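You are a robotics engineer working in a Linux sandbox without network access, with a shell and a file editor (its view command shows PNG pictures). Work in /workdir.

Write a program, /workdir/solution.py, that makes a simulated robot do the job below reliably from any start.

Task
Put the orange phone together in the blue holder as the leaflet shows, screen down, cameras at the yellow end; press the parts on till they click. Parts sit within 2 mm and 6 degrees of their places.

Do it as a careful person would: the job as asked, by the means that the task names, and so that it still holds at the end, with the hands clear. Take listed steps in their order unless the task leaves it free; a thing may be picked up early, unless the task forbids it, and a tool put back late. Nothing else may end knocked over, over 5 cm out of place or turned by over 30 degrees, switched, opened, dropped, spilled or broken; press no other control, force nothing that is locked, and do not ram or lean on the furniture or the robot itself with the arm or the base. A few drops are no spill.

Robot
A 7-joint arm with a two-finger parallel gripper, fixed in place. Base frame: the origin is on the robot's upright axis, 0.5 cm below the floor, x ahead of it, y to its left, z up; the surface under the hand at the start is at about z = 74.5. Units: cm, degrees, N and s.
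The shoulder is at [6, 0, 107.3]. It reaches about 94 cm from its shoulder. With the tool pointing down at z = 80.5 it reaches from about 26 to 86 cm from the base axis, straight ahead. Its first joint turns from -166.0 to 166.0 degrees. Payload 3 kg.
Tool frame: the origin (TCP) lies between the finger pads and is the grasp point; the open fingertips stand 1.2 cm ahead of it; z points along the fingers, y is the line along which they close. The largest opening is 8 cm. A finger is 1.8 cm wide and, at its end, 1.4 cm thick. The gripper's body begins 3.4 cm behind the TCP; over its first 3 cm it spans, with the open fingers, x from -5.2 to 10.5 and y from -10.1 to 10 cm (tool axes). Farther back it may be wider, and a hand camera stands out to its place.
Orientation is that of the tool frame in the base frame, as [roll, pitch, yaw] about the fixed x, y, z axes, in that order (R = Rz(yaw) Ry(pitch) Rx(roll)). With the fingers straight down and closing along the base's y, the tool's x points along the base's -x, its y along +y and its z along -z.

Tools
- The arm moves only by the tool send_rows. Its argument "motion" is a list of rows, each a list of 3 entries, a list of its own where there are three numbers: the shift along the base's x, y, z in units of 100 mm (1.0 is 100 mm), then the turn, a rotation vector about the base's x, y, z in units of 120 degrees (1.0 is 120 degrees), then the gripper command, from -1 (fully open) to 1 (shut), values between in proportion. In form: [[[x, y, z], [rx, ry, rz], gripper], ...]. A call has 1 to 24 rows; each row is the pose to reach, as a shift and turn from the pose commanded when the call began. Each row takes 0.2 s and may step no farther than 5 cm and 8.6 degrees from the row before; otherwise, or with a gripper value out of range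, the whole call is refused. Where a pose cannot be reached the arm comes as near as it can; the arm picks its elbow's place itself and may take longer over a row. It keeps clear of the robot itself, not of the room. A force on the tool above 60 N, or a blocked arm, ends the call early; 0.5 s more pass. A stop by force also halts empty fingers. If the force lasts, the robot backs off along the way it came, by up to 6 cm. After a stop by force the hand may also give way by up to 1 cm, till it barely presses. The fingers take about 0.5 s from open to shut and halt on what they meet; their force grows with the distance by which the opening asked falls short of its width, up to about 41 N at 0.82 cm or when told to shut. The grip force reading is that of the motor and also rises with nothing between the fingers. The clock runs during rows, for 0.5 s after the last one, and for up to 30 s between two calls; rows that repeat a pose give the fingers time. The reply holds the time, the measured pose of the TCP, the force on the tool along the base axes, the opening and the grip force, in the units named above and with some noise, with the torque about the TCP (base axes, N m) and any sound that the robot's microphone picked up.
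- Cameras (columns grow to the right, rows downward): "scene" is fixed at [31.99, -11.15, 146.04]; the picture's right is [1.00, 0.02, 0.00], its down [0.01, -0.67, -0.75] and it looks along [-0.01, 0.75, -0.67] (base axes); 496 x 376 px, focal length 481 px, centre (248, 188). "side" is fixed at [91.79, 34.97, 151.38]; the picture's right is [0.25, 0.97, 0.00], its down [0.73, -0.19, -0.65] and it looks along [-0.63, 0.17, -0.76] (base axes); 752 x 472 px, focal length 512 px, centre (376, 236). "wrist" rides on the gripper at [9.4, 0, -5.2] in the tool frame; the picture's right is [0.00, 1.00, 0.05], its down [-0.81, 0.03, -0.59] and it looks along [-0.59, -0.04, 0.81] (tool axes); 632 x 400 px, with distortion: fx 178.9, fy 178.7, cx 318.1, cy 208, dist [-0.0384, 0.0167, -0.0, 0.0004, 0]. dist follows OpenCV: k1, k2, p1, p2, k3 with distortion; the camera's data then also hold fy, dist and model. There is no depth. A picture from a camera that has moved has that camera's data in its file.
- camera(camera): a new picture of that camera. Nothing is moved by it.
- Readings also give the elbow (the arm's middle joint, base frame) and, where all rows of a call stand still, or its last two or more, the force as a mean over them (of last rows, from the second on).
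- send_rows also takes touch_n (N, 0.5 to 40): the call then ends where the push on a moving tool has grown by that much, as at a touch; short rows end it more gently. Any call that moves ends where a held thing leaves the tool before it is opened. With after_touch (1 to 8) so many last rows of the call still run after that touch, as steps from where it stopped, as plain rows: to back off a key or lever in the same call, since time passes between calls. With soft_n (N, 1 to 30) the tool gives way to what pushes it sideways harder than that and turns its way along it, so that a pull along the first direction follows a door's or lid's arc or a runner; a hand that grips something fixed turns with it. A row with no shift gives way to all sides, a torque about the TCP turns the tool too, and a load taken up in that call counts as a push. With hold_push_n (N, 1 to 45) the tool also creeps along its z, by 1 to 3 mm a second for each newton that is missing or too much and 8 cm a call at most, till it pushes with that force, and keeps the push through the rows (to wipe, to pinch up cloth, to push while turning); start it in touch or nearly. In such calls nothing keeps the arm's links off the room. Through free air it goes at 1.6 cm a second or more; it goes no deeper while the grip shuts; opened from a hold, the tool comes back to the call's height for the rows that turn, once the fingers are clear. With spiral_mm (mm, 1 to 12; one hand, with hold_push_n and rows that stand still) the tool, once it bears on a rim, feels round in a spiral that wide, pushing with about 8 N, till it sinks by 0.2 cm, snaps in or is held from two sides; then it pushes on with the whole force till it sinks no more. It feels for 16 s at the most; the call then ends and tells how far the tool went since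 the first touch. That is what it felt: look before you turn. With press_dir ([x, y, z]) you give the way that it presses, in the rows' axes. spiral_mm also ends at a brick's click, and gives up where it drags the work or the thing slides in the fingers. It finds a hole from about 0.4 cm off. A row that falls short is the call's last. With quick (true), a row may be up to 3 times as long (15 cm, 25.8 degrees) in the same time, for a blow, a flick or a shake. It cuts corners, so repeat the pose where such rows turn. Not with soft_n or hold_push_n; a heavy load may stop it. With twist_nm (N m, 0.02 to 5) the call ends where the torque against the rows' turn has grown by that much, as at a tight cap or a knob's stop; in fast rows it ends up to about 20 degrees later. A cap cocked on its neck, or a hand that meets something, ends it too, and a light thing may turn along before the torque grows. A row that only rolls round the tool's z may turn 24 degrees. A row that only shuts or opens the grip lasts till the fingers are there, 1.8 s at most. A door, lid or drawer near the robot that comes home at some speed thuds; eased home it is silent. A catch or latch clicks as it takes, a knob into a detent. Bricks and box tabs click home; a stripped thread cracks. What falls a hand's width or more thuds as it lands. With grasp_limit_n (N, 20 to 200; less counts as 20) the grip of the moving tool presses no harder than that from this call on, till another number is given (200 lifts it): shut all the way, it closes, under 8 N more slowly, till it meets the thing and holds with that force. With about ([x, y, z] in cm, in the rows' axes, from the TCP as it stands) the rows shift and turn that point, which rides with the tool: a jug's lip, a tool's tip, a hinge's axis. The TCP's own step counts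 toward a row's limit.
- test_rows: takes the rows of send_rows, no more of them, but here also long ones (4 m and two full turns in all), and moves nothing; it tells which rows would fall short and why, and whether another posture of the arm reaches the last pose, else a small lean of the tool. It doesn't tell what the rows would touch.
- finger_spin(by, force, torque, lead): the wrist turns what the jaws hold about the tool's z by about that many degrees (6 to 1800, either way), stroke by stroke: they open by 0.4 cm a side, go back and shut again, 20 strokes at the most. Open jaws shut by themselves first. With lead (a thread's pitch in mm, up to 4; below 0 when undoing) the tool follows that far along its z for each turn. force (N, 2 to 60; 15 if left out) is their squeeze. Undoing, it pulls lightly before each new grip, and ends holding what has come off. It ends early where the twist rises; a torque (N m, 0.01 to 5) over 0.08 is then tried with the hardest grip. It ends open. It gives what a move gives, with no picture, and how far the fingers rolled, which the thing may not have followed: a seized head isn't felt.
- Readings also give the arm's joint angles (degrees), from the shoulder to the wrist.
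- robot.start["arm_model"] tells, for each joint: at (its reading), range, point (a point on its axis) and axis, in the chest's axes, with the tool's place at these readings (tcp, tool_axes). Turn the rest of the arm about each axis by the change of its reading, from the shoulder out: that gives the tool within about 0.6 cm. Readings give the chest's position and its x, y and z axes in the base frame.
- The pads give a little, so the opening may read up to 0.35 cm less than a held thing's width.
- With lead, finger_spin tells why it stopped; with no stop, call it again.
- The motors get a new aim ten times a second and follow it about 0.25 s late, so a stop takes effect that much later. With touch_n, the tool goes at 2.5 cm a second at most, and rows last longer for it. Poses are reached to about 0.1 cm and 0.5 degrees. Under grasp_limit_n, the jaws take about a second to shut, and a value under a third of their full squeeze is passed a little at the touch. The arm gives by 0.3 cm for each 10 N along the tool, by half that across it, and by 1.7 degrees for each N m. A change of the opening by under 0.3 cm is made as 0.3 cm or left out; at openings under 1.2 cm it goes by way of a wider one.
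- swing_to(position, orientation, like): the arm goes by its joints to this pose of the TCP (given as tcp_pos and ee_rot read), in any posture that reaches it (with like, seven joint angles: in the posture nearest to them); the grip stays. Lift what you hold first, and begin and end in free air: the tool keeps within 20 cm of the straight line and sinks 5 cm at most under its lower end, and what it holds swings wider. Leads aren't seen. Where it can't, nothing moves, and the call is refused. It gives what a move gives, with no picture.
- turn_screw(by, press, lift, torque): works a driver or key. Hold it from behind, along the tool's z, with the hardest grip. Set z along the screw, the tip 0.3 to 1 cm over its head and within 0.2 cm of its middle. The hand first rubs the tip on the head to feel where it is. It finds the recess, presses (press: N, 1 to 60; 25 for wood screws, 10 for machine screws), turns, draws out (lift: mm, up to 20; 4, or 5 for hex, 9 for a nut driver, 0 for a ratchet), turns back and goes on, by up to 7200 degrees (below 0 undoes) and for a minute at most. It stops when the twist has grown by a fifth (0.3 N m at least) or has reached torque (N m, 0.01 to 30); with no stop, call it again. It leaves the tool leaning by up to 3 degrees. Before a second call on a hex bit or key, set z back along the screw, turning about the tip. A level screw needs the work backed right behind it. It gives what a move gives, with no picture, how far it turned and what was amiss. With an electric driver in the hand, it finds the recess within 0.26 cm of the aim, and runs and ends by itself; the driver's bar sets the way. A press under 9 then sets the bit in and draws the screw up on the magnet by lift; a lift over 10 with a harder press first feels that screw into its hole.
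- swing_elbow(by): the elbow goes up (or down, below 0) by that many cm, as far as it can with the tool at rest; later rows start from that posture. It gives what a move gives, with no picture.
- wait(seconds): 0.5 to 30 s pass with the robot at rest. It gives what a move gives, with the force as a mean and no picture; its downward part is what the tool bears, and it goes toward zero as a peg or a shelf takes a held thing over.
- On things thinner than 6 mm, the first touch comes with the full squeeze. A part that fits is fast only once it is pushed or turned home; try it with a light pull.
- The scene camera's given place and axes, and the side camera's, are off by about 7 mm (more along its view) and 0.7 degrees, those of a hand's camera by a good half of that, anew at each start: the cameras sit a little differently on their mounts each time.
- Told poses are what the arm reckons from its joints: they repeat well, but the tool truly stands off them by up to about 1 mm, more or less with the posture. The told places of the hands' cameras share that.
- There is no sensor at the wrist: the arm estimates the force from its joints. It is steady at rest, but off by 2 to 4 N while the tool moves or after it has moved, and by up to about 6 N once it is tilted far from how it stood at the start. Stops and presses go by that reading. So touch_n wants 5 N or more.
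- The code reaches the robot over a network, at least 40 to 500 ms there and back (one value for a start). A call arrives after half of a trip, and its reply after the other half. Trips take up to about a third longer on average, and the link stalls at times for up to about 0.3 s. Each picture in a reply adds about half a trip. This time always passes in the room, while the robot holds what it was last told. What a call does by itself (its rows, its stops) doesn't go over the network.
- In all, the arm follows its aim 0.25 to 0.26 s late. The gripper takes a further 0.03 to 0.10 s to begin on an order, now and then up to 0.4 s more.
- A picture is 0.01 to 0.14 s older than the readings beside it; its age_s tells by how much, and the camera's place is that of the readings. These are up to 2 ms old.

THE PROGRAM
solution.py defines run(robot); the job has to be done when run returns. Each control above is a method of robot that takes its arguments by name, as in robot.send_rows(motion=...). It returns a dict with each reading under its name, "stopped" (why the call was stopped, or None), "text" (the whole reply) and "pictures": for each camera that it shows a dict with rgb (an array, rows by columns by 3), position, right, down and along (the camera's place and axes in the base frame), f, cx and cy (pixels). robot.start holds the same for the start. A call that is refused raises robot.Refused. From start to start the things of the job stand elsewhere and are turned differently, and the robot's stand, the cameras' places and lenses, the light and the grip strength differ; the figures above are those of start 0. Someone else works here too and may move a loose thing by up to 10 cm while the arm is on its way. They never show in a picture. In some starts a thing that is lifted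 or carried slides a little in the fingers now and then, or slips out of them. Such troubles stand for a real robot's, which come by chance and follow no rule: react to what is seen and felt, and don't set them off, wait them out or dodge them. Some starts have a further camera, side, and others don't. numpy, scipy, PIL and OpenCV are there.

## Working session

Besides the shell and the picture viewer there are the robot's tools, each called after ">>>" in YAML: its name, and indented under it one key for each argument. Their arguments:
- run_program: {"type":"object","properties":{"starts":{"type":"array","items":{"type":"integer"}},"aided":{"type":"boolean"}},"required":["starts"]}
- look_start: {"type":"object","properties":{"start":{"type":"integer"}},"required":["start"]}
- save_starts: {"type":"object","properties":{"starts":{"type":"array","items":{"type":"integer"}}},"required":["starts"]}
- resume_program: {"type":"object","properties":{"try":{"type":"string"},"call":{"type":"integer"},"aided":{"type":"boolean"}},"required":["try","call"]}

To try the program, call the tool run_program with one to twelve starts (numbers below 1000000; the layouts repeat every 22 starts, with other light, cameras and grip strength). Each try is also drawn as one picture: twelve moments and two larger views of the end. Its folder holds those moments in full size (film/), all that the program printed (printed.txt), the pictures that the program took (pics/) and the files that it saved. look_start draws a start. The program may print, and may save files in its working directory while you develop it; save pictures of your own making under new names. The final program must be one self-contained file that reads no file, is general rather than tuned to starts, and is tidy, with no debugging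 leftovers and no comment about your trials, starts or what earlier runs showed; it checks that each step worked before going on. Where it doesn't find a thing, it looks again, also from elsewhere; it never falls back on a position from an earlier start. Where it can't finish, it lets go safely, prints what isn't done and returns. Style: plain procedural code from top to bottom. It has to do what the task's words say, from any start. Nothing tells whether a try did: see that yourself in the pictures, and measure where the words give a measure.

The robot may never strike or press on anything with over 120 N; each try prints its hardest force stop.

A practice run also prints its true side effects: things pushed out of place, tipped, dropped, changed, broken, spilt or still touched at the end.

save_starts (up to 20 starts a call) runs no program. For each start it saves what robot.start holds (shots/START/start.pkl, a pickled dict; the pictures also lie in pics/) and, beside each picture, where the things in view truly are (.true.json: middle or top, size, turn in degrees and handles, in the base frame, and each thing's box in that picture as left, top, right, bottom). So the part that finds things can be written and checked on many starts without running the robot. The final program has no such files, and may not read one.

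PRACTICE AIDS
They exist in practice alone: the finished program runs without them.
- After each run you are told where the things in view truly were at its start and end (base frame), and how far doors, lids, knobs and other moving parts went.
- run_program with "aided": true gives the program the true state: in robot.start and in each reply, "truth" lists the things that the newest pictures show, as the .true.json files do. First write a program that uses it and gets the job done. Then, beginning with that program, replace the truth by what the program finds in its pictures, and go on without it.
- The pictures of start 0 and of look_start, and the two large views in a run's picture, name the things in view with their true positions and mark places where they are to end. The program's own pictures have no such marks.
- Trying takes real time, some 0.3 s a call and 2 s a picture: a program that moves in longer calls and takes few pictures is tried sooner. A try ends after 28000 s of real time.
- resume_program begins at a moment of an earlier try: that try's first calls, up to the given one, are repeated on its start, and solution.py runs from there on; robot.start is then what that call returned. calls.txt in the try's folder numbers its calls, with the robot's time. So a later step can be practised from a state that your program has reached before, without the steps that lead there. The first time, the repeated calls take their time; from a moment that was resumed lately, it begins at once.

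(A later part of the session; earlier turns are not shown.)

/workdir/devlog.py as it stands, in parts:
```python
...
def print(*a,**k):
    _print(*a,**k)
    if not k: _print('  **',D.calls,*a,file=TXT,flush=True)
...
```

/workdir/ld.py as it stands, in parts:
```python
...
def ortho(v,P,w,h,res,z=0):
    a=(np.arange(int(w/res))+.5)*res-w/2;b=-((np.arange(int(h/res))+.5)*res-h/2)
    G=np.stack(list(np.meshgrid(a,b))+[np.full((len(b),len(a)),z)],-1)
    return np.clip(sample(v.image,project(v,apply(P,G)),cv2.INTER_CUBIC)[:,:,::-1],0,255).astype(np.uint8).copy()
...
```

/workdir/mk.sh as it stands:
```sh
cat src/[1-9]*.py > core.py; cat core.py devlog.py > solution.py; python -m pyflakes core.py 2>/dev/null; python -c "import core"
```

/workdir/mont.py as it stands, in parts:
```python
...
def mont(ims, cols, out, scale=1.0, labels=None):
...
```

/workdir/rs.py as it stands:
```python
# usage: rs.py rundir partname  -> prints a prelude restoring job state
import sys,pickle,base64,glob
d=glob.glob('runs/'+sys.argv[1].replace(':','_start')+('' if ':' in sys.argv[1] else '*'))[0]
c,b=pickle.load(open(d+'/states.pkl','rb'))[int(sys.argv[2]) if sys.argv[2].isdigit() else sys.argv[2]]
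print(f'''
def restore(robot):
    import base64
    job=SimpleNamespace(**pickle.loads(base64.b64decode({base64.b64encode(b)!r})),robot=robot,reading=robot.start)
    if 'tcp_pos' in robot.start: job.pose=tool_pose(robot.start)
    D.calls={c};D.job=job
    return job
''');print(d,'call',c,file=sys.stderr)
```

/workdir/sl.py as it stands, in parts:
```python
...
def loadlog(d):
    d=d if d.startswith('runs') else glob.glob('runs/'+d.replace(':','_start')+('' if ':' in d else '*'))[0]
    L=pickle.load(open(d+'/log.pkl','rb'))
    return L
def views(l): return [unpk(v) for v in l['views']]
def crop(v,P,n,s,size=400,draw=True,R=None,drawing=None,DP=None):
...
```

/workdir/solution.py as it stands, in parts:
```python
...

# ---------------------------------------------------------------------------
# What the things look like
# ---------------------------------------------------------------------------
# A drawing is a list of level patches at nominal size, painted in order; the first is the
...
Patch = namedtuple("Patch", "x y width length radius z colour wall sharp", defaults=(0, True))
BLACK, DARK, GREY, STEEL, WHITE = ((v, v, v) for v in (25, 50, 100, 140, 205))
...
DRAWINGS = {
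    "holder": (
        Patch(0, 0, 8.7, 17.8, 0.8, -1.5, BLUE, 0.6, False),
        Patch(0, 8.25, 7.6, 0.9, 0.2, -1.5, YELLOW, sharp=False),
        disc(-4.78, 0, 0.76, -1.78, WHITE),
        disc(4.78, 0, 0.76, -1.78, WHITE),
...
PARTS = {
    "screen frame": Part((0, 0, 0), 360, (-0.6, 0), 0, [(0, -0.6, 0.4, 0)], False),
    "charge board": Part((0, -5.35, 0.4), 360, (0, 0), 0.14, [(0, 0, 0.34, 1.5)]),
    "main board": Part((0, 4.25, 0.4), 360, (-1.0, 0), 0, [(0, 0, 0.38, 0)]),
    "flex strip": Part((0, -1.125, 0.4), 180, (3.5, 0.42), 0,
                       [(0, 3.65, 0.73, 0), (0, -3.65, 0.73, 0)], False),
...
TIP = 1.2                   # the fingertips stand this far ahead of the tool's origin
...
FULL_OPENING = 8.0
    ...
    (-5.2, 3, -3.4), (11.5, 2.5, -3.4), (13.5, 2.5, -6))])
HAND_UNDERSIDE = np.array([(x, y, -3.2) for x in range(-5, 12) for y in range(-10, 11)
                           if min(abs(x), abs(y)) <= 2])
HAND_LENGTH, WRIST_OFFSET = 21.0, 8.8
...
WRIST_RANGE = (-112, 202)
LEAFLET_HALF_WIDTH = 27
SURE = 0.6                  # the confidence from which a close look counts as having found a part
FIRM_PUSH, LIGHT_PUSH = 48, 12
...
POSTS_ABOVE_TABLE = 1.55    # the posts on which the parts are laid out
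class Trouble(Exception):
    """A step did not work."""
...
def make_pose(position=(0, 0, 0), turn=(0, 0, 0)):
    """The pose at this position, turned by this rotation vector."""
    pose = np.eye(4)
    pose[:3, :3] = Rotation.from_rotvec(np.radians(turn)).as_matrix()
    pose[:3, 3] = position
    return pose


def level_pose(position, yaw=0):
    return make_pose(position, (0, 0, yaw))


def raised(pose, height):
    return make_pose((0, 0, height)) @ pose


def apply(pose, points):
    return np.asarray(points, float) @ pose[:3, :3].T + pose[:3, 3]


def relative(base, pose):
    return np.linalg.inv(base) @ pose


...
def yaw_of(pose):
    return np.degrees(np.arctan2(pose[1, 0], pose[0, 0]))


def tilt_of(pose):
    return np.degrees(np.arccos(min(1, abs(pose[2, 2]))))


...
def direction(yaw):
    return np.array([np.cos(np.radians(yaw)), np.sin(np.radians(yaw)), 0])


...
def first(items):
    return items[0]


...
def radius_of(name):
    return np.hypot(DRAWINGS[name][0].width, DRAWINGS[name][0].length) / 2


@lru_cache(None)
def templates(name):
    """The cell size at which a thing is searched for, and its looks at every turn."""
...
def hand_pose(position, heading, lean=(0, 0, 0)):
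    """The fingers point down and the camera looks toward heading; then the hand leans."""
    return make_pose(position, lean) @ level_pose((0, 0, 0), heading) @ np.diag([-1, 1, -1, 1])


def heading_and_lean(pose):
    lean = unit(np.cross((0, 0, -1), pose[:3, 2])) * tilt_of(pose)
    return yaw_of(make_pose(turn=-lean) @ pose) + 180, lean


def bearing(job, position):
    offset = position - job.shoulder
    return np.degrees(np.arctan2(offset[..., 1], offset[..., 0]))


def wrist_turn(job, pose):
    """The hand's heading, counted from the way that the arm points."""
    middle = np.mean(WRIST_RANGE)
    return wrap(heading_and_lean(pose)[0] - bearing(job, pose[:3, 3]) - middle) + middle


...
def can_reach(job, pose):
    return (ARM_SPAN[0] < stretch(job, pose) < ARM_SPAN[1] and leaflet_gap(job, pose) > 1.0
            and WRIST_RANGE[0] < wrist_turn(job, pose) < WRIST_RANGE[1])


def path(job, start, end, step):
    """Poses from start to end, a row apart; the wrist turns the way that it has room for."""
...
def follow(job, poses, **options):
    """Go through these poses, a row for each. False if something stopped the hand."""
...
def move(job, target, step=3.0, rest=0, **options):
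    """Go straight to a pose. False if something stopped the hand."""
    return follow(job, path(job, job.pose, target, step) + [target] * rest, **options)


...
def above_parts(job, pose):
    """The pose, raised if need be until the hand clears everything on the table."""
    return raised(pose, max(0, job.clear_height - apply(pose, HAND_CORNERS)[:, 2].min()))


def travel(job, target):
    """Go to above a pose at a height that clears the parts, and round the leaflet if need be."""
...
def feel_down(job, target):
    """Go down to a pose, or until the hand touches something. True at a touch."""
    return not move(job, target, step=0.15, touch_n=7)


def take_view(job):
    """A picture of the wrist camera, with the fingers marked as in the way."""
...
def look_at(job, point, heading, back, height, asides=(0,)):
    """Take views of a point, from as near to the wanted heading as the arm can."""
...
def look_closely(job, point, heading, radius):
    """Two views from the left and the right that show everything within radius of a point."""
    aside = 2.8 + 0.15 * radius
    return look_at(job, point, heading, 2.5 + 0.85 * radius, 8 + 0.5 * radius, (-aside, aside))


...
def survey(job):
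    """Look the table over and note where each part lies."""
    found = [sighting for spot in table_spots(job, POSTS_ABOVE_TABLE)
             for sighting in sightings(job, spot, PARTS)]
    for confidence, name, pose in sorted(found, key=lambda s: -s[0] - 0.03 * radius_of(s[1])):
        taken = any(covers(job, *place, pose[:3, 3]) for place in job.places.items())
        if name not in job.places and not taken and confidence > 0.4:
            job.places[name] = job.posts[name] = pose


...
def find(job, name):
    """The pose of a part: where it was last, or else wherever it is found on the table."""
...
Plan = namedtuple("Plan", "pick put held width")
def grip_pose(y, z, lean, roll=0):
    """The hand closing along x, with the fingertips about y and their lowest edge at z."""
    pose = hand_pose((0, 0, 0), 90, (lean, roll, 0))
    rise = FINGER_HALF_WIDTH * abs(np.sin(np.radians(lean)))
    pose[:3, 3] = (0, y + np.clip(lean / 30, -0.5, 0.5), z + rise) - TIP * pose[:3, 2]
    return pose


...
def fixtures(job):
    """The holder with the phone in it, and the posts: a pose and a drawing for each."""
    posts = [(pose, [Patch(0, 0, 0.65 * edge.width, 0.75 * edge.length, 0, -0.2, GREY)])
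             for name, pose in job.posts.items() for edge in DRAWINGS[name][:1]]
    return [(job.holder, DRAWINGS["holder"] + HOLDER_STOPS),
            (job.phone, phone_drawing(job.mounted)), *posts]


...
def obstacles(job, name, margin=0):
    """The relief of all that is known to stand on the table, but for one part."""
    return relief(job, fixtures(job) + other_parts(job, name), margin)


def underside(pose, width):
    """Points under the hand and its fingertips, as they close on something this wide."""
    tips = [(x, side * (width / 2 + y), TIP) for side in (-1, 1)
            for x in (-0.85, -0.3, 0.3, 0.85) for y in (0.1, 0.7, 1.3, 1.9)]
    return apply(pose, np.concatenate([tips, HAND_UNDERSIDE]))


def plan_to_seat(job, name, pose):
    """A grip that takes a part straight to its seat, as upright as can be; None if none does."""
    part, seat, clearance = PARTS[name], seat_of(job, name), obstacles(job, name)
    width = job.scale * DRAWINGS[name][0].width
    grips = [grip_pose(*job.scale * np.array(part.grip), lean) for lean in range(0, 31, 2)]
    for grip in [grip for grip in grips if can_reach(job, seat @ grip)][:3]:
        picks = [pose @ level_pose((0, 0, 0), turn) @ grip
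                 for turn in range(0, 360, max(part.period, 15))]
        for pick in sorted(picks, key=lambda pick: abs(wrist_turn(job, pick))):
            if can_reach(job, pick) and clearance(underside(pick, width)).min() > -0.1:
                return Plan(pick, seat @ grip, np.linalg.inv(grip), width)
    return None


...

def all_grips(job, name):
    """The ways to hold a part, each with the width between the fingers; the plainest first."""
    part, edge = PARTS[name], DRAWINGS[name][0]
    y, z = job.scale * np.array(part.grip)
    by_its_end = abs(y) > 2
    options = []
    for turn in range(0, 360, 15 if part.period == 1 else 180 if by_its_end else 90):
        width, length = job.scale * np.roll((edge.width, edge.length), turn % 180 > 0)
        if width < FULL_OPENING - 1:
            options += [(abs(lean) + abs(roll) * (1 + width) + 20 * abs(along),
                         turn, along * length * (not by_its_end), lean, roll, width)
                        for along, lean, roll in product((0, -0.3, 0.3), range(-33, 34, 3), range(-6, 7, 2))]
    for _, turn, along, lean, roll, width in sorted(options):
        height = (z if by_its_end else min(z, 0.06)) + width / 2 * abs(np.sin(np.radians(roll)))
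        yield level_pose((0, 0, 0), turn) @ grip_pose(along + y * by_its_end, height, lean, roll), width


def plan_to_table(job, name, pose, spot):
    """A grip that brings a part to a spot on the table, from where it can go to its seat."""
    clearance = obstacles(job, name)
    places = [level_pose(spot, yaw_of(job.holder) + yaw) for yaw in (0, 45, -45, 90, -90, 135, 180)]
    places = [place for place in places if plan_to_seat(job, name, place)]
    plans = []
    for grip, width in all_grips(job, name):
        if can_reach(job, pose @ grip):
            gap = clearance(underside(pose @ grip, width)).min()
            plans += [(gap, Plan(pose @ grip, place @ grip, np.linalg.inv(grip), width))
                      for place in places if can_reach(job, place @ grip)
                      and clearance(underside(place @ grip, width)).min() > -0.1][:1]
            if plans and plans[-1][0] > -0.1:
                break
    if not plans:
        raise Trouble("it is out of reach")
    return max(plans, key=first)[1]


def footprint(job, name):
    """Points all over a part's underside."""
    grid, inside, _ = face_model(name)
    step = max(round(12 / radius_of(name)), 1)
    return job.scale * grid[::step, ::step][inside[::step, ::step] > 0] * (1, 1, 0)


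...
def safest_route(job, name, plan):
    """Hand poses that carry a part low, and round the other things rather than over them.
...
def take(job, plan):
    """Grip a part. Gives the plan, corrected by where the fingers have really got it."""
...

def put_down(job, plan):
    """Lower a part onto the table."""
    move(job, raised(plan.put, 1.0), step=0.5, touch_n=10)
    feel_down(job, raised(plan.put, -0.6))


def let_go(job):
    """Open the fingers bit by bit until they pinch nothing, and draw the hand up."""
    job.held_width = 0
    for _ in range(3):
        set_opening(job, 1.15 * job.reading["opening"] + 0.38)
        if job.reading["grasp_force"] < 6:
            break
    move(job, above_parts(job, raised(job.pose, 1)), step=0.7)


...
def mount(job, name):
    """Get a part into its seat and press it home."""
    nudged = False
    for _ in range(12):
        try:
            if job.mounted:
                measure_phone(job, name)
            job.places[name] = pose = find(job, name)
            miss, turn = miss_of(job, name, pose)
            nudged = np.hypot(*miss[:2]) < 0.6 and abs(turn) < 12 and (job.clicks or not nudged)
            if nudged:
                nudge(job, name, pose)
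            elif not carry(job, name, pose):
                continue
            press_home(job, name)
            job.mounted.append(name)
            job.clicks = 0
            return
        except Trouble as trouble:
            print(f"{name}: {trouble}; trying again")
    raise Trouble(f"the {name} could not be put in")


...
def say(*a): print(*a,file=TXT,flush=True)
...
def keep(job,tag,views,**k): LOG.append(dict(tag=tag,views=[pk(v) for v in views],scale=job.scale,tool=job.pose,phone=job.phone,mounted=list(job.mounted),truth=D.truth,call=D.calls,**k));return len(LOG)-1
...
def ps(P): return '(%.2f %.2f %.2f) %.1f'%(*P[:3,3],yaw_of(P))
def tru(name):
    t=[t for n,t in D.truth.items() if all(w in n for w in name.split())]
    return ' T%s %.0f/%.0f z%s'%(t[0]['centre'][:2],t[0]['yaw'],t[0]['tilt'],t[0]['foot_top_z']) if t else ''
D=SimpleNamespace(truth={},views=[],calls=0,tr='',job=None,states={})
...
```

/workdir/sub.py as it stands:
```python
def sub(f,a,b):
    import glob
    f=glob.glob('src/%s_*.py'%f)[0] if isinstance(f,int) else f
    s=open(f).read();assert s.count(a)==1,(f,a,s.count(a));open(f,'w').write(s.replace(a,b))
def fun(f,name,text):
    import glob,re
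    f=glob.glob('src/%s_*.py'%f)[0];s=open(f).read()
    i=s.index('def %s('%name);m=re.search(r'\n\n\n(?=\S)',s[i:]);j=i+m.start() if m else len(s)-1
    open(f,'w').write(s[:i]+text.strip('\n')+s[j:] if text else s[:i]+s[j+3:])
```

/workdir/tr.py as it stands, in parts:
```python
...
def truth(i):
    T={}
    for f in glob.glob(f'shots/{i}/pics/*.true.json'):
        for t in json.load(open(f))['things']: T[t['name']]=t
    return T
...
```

View /workdir/v/a.png

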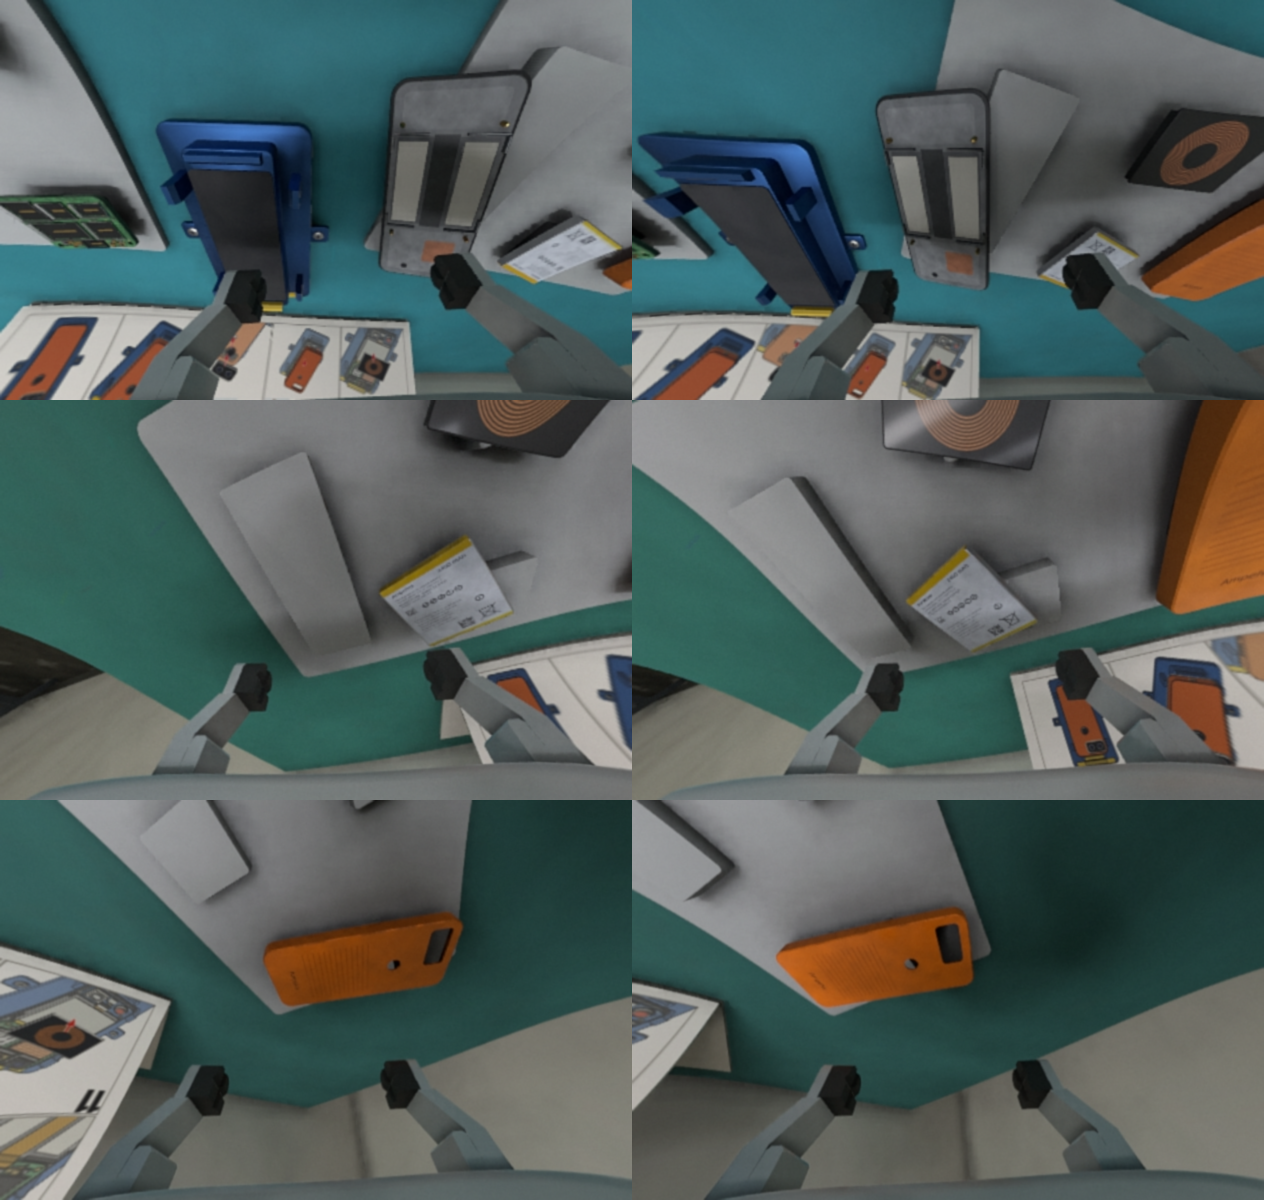

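```bash
cd /workdir && python - <<'E'
from sub import *
sub(2,'''HAND_UNDERSIDE = np.array([(x, y, -3.2) for x in range(-5, 12) for y in range(-10, 11)
                           if min(abs(x), abs(y)) <= 2])''','''HAND_BODY = np.array([*product(range(-2, 3), range(-10, 11), [-3.2]),
                      *product((-5.4, -4.2, -3), range(-2, 3), [-4.1]),
                      *product(range(3, 13), range(-2, 3), [-4.9]),
                      *product([-6], range(-4, 5), range(-28, -11))])''')
sub(7,'HAND_UNDERSIDE','HAND_BODY')
sub(7,'''    posts = [(pose, [Patch(0, 0, 0.65 * edge.width, 0.75 * edge.length, 0, -0.2, GREY)])
''','''    posts = [(pose, [Patch(0, 0, 0.65 * edge.width, 0.75 * edge.length, 0, -0.2, GREY),
                     Patch(0, 0, edge.width + 3, edge.length + 3, 0, -1.2, GREY)])
''')
sub(7,'and the posts: a pose','and the posts on their plates: a pose')
sub(6,'''            job.places[name] = job.posts[name] = pose''','''            job.places[name] = pose
            job.posts[name] = level_pose((*pose[:2, 3], job.table + job.scale * POSTS_ABOVE_TABLE),
                                         yaw_of(pose))''')
sub(4,'''@lru_cache(None)
def templates''','''def size_of(name):
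    """The size of the box round a part."""
    return np.max([(2 * abs(patch.x) + patch.width, 2 * abs(patch.y) + patch.length, patch.z)
                   for patch in DRAWINGS[name]], 0)


def lying(name, turn, scale=1.0):
    """For a part that is turned over like this: its pose on the ground, and its size as it lies."""
    size = scale * size_of(name)
    turned = np.abs(apply(make_pose(turn=turn), size))
    return make_pose((0, 0, turned[2] / 2), turn) @ make_pose((0, 0, -size[2] / 2)), turned


def way_up(pose):
    """Which of the ways to lie a part is nearest to."""
    return max(WAYS_UP, key=lambda turn: make_pose(turn=turn)[2, :3] @ pose[2, :3])


@lru_cache(None)
def templates''')
sub(2,'''
# ---------------------------------------------------------------------------
# The robot and''','''
# The ways in which a part can lie, each as the turn that takes it there.
UPRIGHT, UPSIDE_DOWN = (0, 0, 0), (180, 0, 0)
WAYS_UP = (UPRIGHT, UPSIDE_DOWN, (90, 0, 0), (0, 90, 0), (-90, 0, 0), (0, -90, 0))

# ---------------------------------------------------------------------------
# The robot and''')
sub(7,'''    part, seat, clearance = PARTS''','''    if way_up(pose) != UPRIGHT:
        return None
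    part, seat, clearance = PARTS''')
fun(7,'all_grips','''def all_grips(job, name, way):
    """The ways to hold a part that lies this way up, the best first.

    Each gives the hand's pose as it closes and once the part has settled in it, both from the
    ground under the part, and the width between the fingers.
    """
    part, (_, size) = PARTS[name], lying(name, way, job.scale)
    y, z = job.scale * np.array(part.grip)
    by_its_end = abs(y) > 2
    low = z if by_its_end and way == UPRIGHT else min(z, 0.06)
    best_lean, best_share = (0, 0) if way == UPRIGHT else (ROLLING_LEAN, -0.3)
    options = []
    for turn in range(0, 360, 30 if part.period == 1 and way in (UPRIGHT, UPSIDE_DOWN) else 90):
        width, length = np.roll(size[:2], turn % 180 > 0)
        shares = (-y / length, y / length) if by_its_end else (0, -0.3, 0.3)
        if width < FULL_OPENING - 1:
            options += [(abs(lean - best_lean) + abs(roll) * (1 + width) + 20 * abs(share - best_share),
                         turn, share * length, lean, roll, width)
                        for share, lean, roll in product(shares, range(-33, 34, 3), range(-21, 22, 3))]
    for _, turn, along, lean, roll, width in sorted(options):
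        slope = width / 2 * abs(np.sin(np.radians(roll)))
        height = min(low + slope, max(low, size[2] / 4) - slope)
        yield *(level_pose((0, 0, 0), turn) @ grip_pose(along, height, lean, angle)
                for angle in (roll, 0)), width''')
fun(7,'plan_to_table','''def plan_to_table(job, name, pose, spot):
    """A grip that brings a part to a free spot, to be taken anew or to be rolled over there."""
    clearance, way = obstacles(job, name), way_up(pose)
    on_ground, _ = lying(name, way, job.scale)
    ground = pose @ np.linalg.inv(on_ground)
    places = [level_pose(spot, yaw_of(job.holder) + yaw) for yaw in (0, 45, -45, 90, -90, 135, 180)]
    places = [place for place in places if plan_to_seat(job, name, place)]
    plans = []
    for grip, settled, width in all_grips(job, name, way):
        pick = ground @ grip
        if not can_reach(job, pick):
            continue
        if way != UPRIGHT:
            places = [level_pose(spot, bearing(job, spot) + 90 - heading_and_lean(settled)[0])]
        put = next((place @ settled for place in places if can_reach(job, place @ settled)), None)
        if put is not None:
            put = raised(put, max(0, -clearance(underside(put, width)).min()))
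            plans.append((clearance(underside(pick, width)).min(),
                          Plan(pick, put, relative(settled, on_ground), width)))
            if plans[-1][0] > -0.1:
                break
    if not plans:
        raise Trouble("it is out of reach")
    return max(plans, key=first)[1]''')
fun(7,'footprint','''def footprint(job, name):
    """Points all over the underside and the top of the box round a part."""
    x, y, z = job.scale * size_of(name)
    return np.array(list(product(*(np.linspace(-a / 2, a / 2, int(3 * a) + 2) for a in (x, y)), (0, z))))''')
sub(7,'''def let_go(job):''','''def roll_over(job, name, plan):
    """Lay the hand back so that the part in it turns by a quarter or more, and lower it."""
    heading, _ = heading_and_lean(plan.put)
    clearance, corners = obstacles(job, name, 0.7), apply(plan.held, footprint(job, name))
    upside_down = way_up(plan.put @ plan.held) == UPSIDE_DOWN
    poses = []
    for angle in range(4, 113 if upside_down else 83, 6):
        pose = make_pose(turn=angle * direction(heading + 90)) @ plan.put
        pose[:3, 3] = plan.put[:3, 3]
        hand, part = (clearance(points).min()
                      for points in (underside(pose, plan.width), apply(pose, corners)))
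        if angle < 90 or part < hand + 1:
            poses.append(raised(pose, -min(hand, part)))
    follow(job, [raised(pose, 2) for pose in poses])
    feel_down(job, poses[-1])


def let_go(job):''')
sub(7,'''    move(job, above_parts(job, raised(job.pose, 1)), step=0.7)''','''    if tilt_of(job.pose) > 45:
        job.opening = FULL_OPENING
        move(job, job.pose @ make_pose((1, 0, -7)), step=0.7)
    move(job, above_parts(job, raised(job.pose, 1)), step=0.7)''')
sub(7,'''        else:
            put_down(job, plan)''','''        elif way_up(pose) != UPRIGHT and plan.put[2, 0] < -0.33:
            roll_over(job, name, plan)
        else:
            put_down(job, plan)''')
sub(2,'LEAFLET_HALF_WIDTH = 27\n','ROLLING_LEAN = 27           # as far as the hand can lean toward its camera over the table\nLEAFLET_HALF_WIDTH = 27\n')
E
cat > e1.py <<'E'
def shots(job,name):
    take_view(job);t=[t for n,t in D.truth.items() if all(w in n for w in name.split())]
    if not t: look_at(job,job.places[name][:3,3],bearing(job,job.places[name][:3,3]),9,16);t=[t for n,t in D.truth.items() if all(w in n for w in name.split())]
    c=np.array(t[0]['centre']);c[2]=t[0]['foot_top_z'][0];P=level_pose(c);job.places[name]=P
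    v=look_closely(job,c,bearing(job,c),radius_of(name));say('  shot',keep(job,'x '+name,v,name=name,pose=P),tru(name))
    v=look_at(job,c+np.random.uniform(-4,4,3)*(1,1,0),yaw_of(job.holder)+90,9,16);keep(job,'y '+name,v,name=name,pose=P)
    return c,t[0]
def resume(robot):
    global way_up
    job=restore(robot);job.table=job.holder[2,3]-2.24*job.scale;job.opening=8;real=way_up
    for name,(x,y) in TODO:
      try:
        pose=find(job,name);spot=apply(job.holder,(x,y,-2.24*job.scale));cl=obstacles(job,name);best=[]
        for turn in (0,90,180,270):
            w,l=np.roll(job.scale*size_of(name)[:2],turn%180>0);fl=name=='flex strip'
            for lean in (27,21,15):
                g=level_pose((0,0,0),turn)@grip_pose(-3.3 if fl else -.3*l,.4 if fl else .06,lean)
                if w<7 and can_reach(job,pose@g) and cl(underside(pose@g,w)).min()>-.1: best.append((abs(wrist_turn(job,pose@g))-10*lean,g,w))
        _,g,w=min(best,key=first);h=bearing(job,spot)+90
        plan=take(job,Plan(pose@g,level_pose(spot,h-heading_and_lean(g)[0])@g,np.linalg.inv(g),w))
        route=safest_route(job,name,plan);follow(job,path(job,job.pose,route[0],.7)+route)
        way_up=lambda p:UPSIDE_DOWN
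        roll_over(job,name,plan);way_up=real
        P=job.pose@plan.held;job.places[name]=P;say('  rolled lean %.0f part %.0f drop %.1f'%(tilt_of(job.pose),np.degrees(np.arccos(P[2,2])),apply(P,footprint(job,name))[:,2].min()-job.table),ps(P));let_go(job)
        c,t=shots(job,name)
        if 60<t['tilt']<120:
            job.opening=0;p=hand_pose(c-2.2*direction(h)+(0,0,TIP+.7*(t['foot_top_z'][1]-c[2])),h);travel(job,p);move(job,p,1,1);move(job,make_pose(2.6*direction(h))@p,.5);move(job,raised(job.pose,4));shots(job,name)
      except Trouble as e: say('TROUBLE',e);let_go(job)
E
sh mk.sh; python rs.py 021:4 'screen frame' >> solution.py; cat e1.py >> solution.py; cat >> solution.py <<'E'
TODO=list(zip(['earpiece','memory module','heat spreader','large camera','small camera','loudspeaker','vibration motor','fingerprint reader','lens cover','charge board','flex strip','main board'],[(x,y) for x in (12,6,0,-7) for y in (-15,-19.5,-24)]))
E
```

```text
runs/021_start4 call 72
```

>>> resume_program:
  try: "021_start4"
  call: 72
  aided: true

```text
start 4: the program ran to its end; ended at 671 s after 292 calls; force stops 0; side effects: none; picture: runs/026_start4/film.png
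truly, at the start (base frame, cm): screen frame middle [58.6, -2.4, 75.9], turned 82.0 degrees; orange flex strip middle [59.4, 31.1, 75.9], turned -105.0 degrees; green main board middle [53.7, 26.1, 75.7], turned 91.0 degrees; blue charge board middle [63.2, 24.5, 75.8], turned 82.0 degrees; black earpiece middle [54.8, 37.9, 75.8], turned 80.0 degrees; silver memory module middle [68.7, 47.2, 75.7], turned -97.0 degrees; copper heat spreader middle [57.0, 49.4, 75.7], turned 66.0 degrees; large black camera middle [60.4, 37.1, 75.8], turned 65.0 degrees; small gold camera middle [61.7, 42.4, 75.8], turned 80.0 degrees; round vibration motor middle [62.9, 48.3, 75.8], turned 91.0 degrees; white loudspeaker middle [66.7, 36.0, 75.8], turned 99.0 degrees; yellow-edged battery middle [53.5, -11.4, 75.8], turned 60.0 degrees; charging coil middle [61.9, -12.1, 75.8], turned 87.0 degrees; orange back shell middle [54.5, -20.6, 75.9], turned 81.0 degrees; lens cover middle [67.4, 41.2, 75.8], turned 98.0 degrees; round fingerprint reader middle [55.8, 43.5, 75.7], turned -100.0 degrees
truly, at the end (base frame, cm): screen frame middle [59.7, -2.6, 75.9], turned 80.0 degrees; orange flex strip middle [49.0, 16.0, 74.4], turned 24.0 degrees; green main board middle [43.5, 18.3, 74.2], turned -153.0 degrees; blue charge board middle [64.5, 24.4, 75.5], turned 84.0 degrees; black earpiece middle [48.8, -0.5, 74.3], turned 120.0 degrees; silver memory module middle [47.4, -0.9, 74.2], turned 1.0 degrees; copper heat spreader middle [43.0, -0.4, 74.2], turned 92.0 degrees; small gold camera middle [47.7, 5.0, 74.3], turned -170.0 degrees; round vibration motor middle [65.2, 51.9, 74.3], turned 72.0 degrees; white loudspeaker middle [43.1, 5.4, 74.3], turned -170.0 degrees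; yellow-edged battery middle [53.5, -11.4, 75.8], turned 60.0 degrees; charging coil middle [61.9, -12.1, 75.8], turned 87.0 degrees; orange back shell middle [54.5, -20.6, 75.9], turned 81.0 degrees; lens cover middle [43.2, 11.4, 74.3], turned -162.0 degrees; round fingerprint reader middle [56.8, 11.6, 74.2], turned 159.0 degrees; module rest middle [60.6, 36.3, 74.8], turned 80.0 degrees
```

```bash
cd /workdir && grep -v "gf\|letgo\|loc " runs/026*/log.txt | cut -c1-110
```

```text
  take 82 off -0.3 -0.3 -0.1 open 0.69/0.85 lean 27 wrist 42
  rolled lean 67 part 94 drop 2.2 (51.94 -2.12 77.01) -91.8
  shot 1  T[48.8, -0.5] 120/180 z[74.1, 74.5]
  take 107 off -0.0 0.1 -0.2 open 1.38/1.50 lean 27 wrist -44
  rolled lean 61 part 88 drop 1.5 (47.50 -2.00 76.29) -179.9
  shot 4  T[47.4, -0.9] 1/180 z[74.1, 74.4]
  take 133 off 0.1 -0.1 0.1 open 1.20/1.32 lean 27 wrist 23
TROUBLE it is not in the fingers
  take 148 off -0.3 0.5 -0.2 open 1.08/1.22 lean 27 wrist 31
  rolled lean 61 part 88 drop 1.7 (52.22 4.10 76.42) 103.5
  shot 8  T[51.9, 5.2] -84/180 z[74.1, 74.6]
  take 173 off -0.1 -0.0 0.1 open 0.90/1.03 lean 27 wrist -44
  rolled lean 61 part 88 drop 1.7 (47.85 4.13 76.34) -171.9
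  shot 11  T[47.7, 5.0] -170/180 z[74.1, 74.6]
  take 201 off 0.7 0.7 0.4 open 1.38/1.50 lean 27 wrist -22
  rolled lean 61 part 88 drop 1.7 (43.33 4.24 76.46) -170.7
  shot 14  T[43.2, 4.5] -170/90 z[74.1, 75.4]
  shot 16  T[43.1, 5.4] -170/180 z[74.1, 74.6]
  take 240 off 0.7 0.0 0.5 open 0.00/1.13 lean 27 wrist -41
TROUBLE it is not in the fingers
  take 253 off 0.3 0.2 0.7 open 1.06/1.32 lean 27 wrist -39
TROUBLE it is not in the fingers
  take 269 off 0.1 -0.1 -0.3 open 3.15/3.29 lean 27 wrist -26
  rolled lean 61 part 88 drop 1.1 (43.74 10.09 76.17) -161.9
  shot 21  T[43.6, 10.3] -162/90 z[74.1, 75.9]
  shot 23  T[43.2, 11.4] -162/180 z[74.1, 74.5]
  take 311 off 0.2 -0.4 0.0 open 3.91/5.08 lean 27 wrist -31
TROUBLE it is not in the fingers
  take 322 off -0.6 0.1 0.2 open 1.03/1.17 lean 27 wrist -47
  rolled lean 85 part 112 drop 0.1 (50.38 13.10 77.84) -155.6
  shot 27  T[49.0, 16.0] 24/180 z[74.1, 74.8]
  take 349 off 0.2 0.1 0.3 open 4.95/5.08 lean 27 wrist -29
  rolled lean 73 part 100 drop 0.8 (44.59 16.41 77.05) -152.9
  shot 30  T[43.5, 18.3] -153/180 z[74.1, 74.4]
cpu 11.326260811
```

```bash
cd /workdir && python - <<'E'
from sl import *
L=loadlog('026');ims=[];lab=[]
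for i,l in enumerate(L):
    if l['tag'][0] in 'xy':
        for v in views(l): ims.append(crop(v,l['pose'],l['name'],l['scale'],210,False));lab.append(f"{i} {l['tag']}")
mont(ims,6,'v/a.png',1,lab)
E
```

```text
(no output)
```

View /workdir/v/a.png

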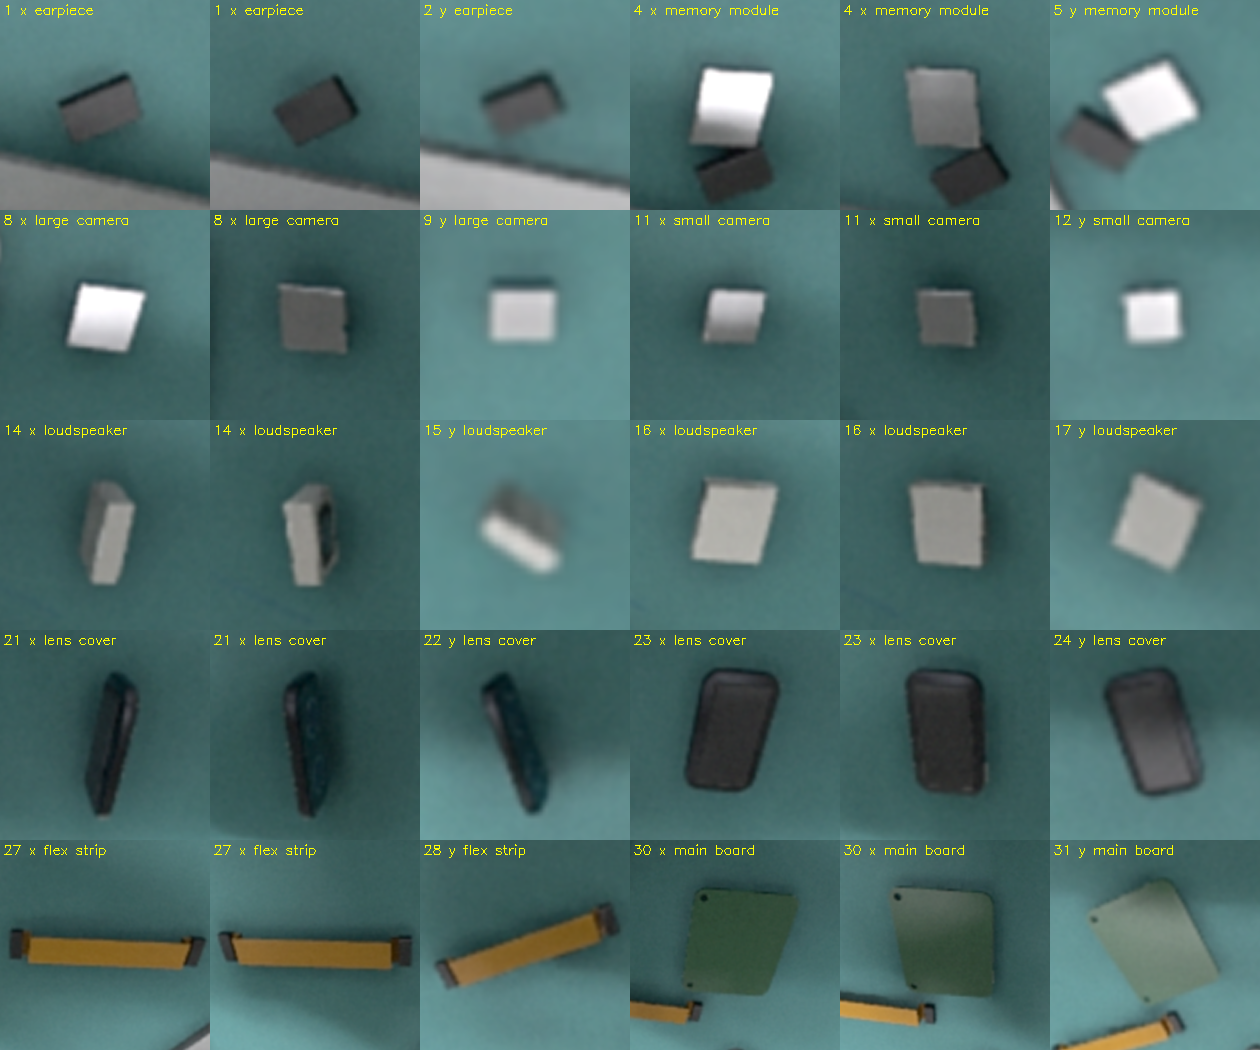

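```bash
cd /workdir && python - <<'E'
from sl import *
ims=[];acc=[]
for d in sorted(glob.glob('runs/02[35]_*')):
    L=loadlog(d)
    for l in L:
        if l['tag']=='l heat spreader':
            for v in views(l):
                P=l['pose']@np.diag([l['scale']]*3+[1]);o=ortho(v,P,3,2,.01,.3);ims.append(o);acc.append(o.astype(float).mean(2)[:,70:230].mean(1))
            break
m=np.uint8(np.mean(ims,0));mont([m]+ims[::2][:11],4,'v/a.png');print(np.round(np.mean(acc,0)[30:172:4]))
E
```

```text
[75. 81. 84. 85. 84. 83. 84. 84. 85. 84. 84. 84. 83. 83. 83. 83. 83. 83.
 82. 81. 80. 81. 81. 81. 80. 80. 79. 78. 78. 78. 78. 78. 78. 79. 80. 84.]
```

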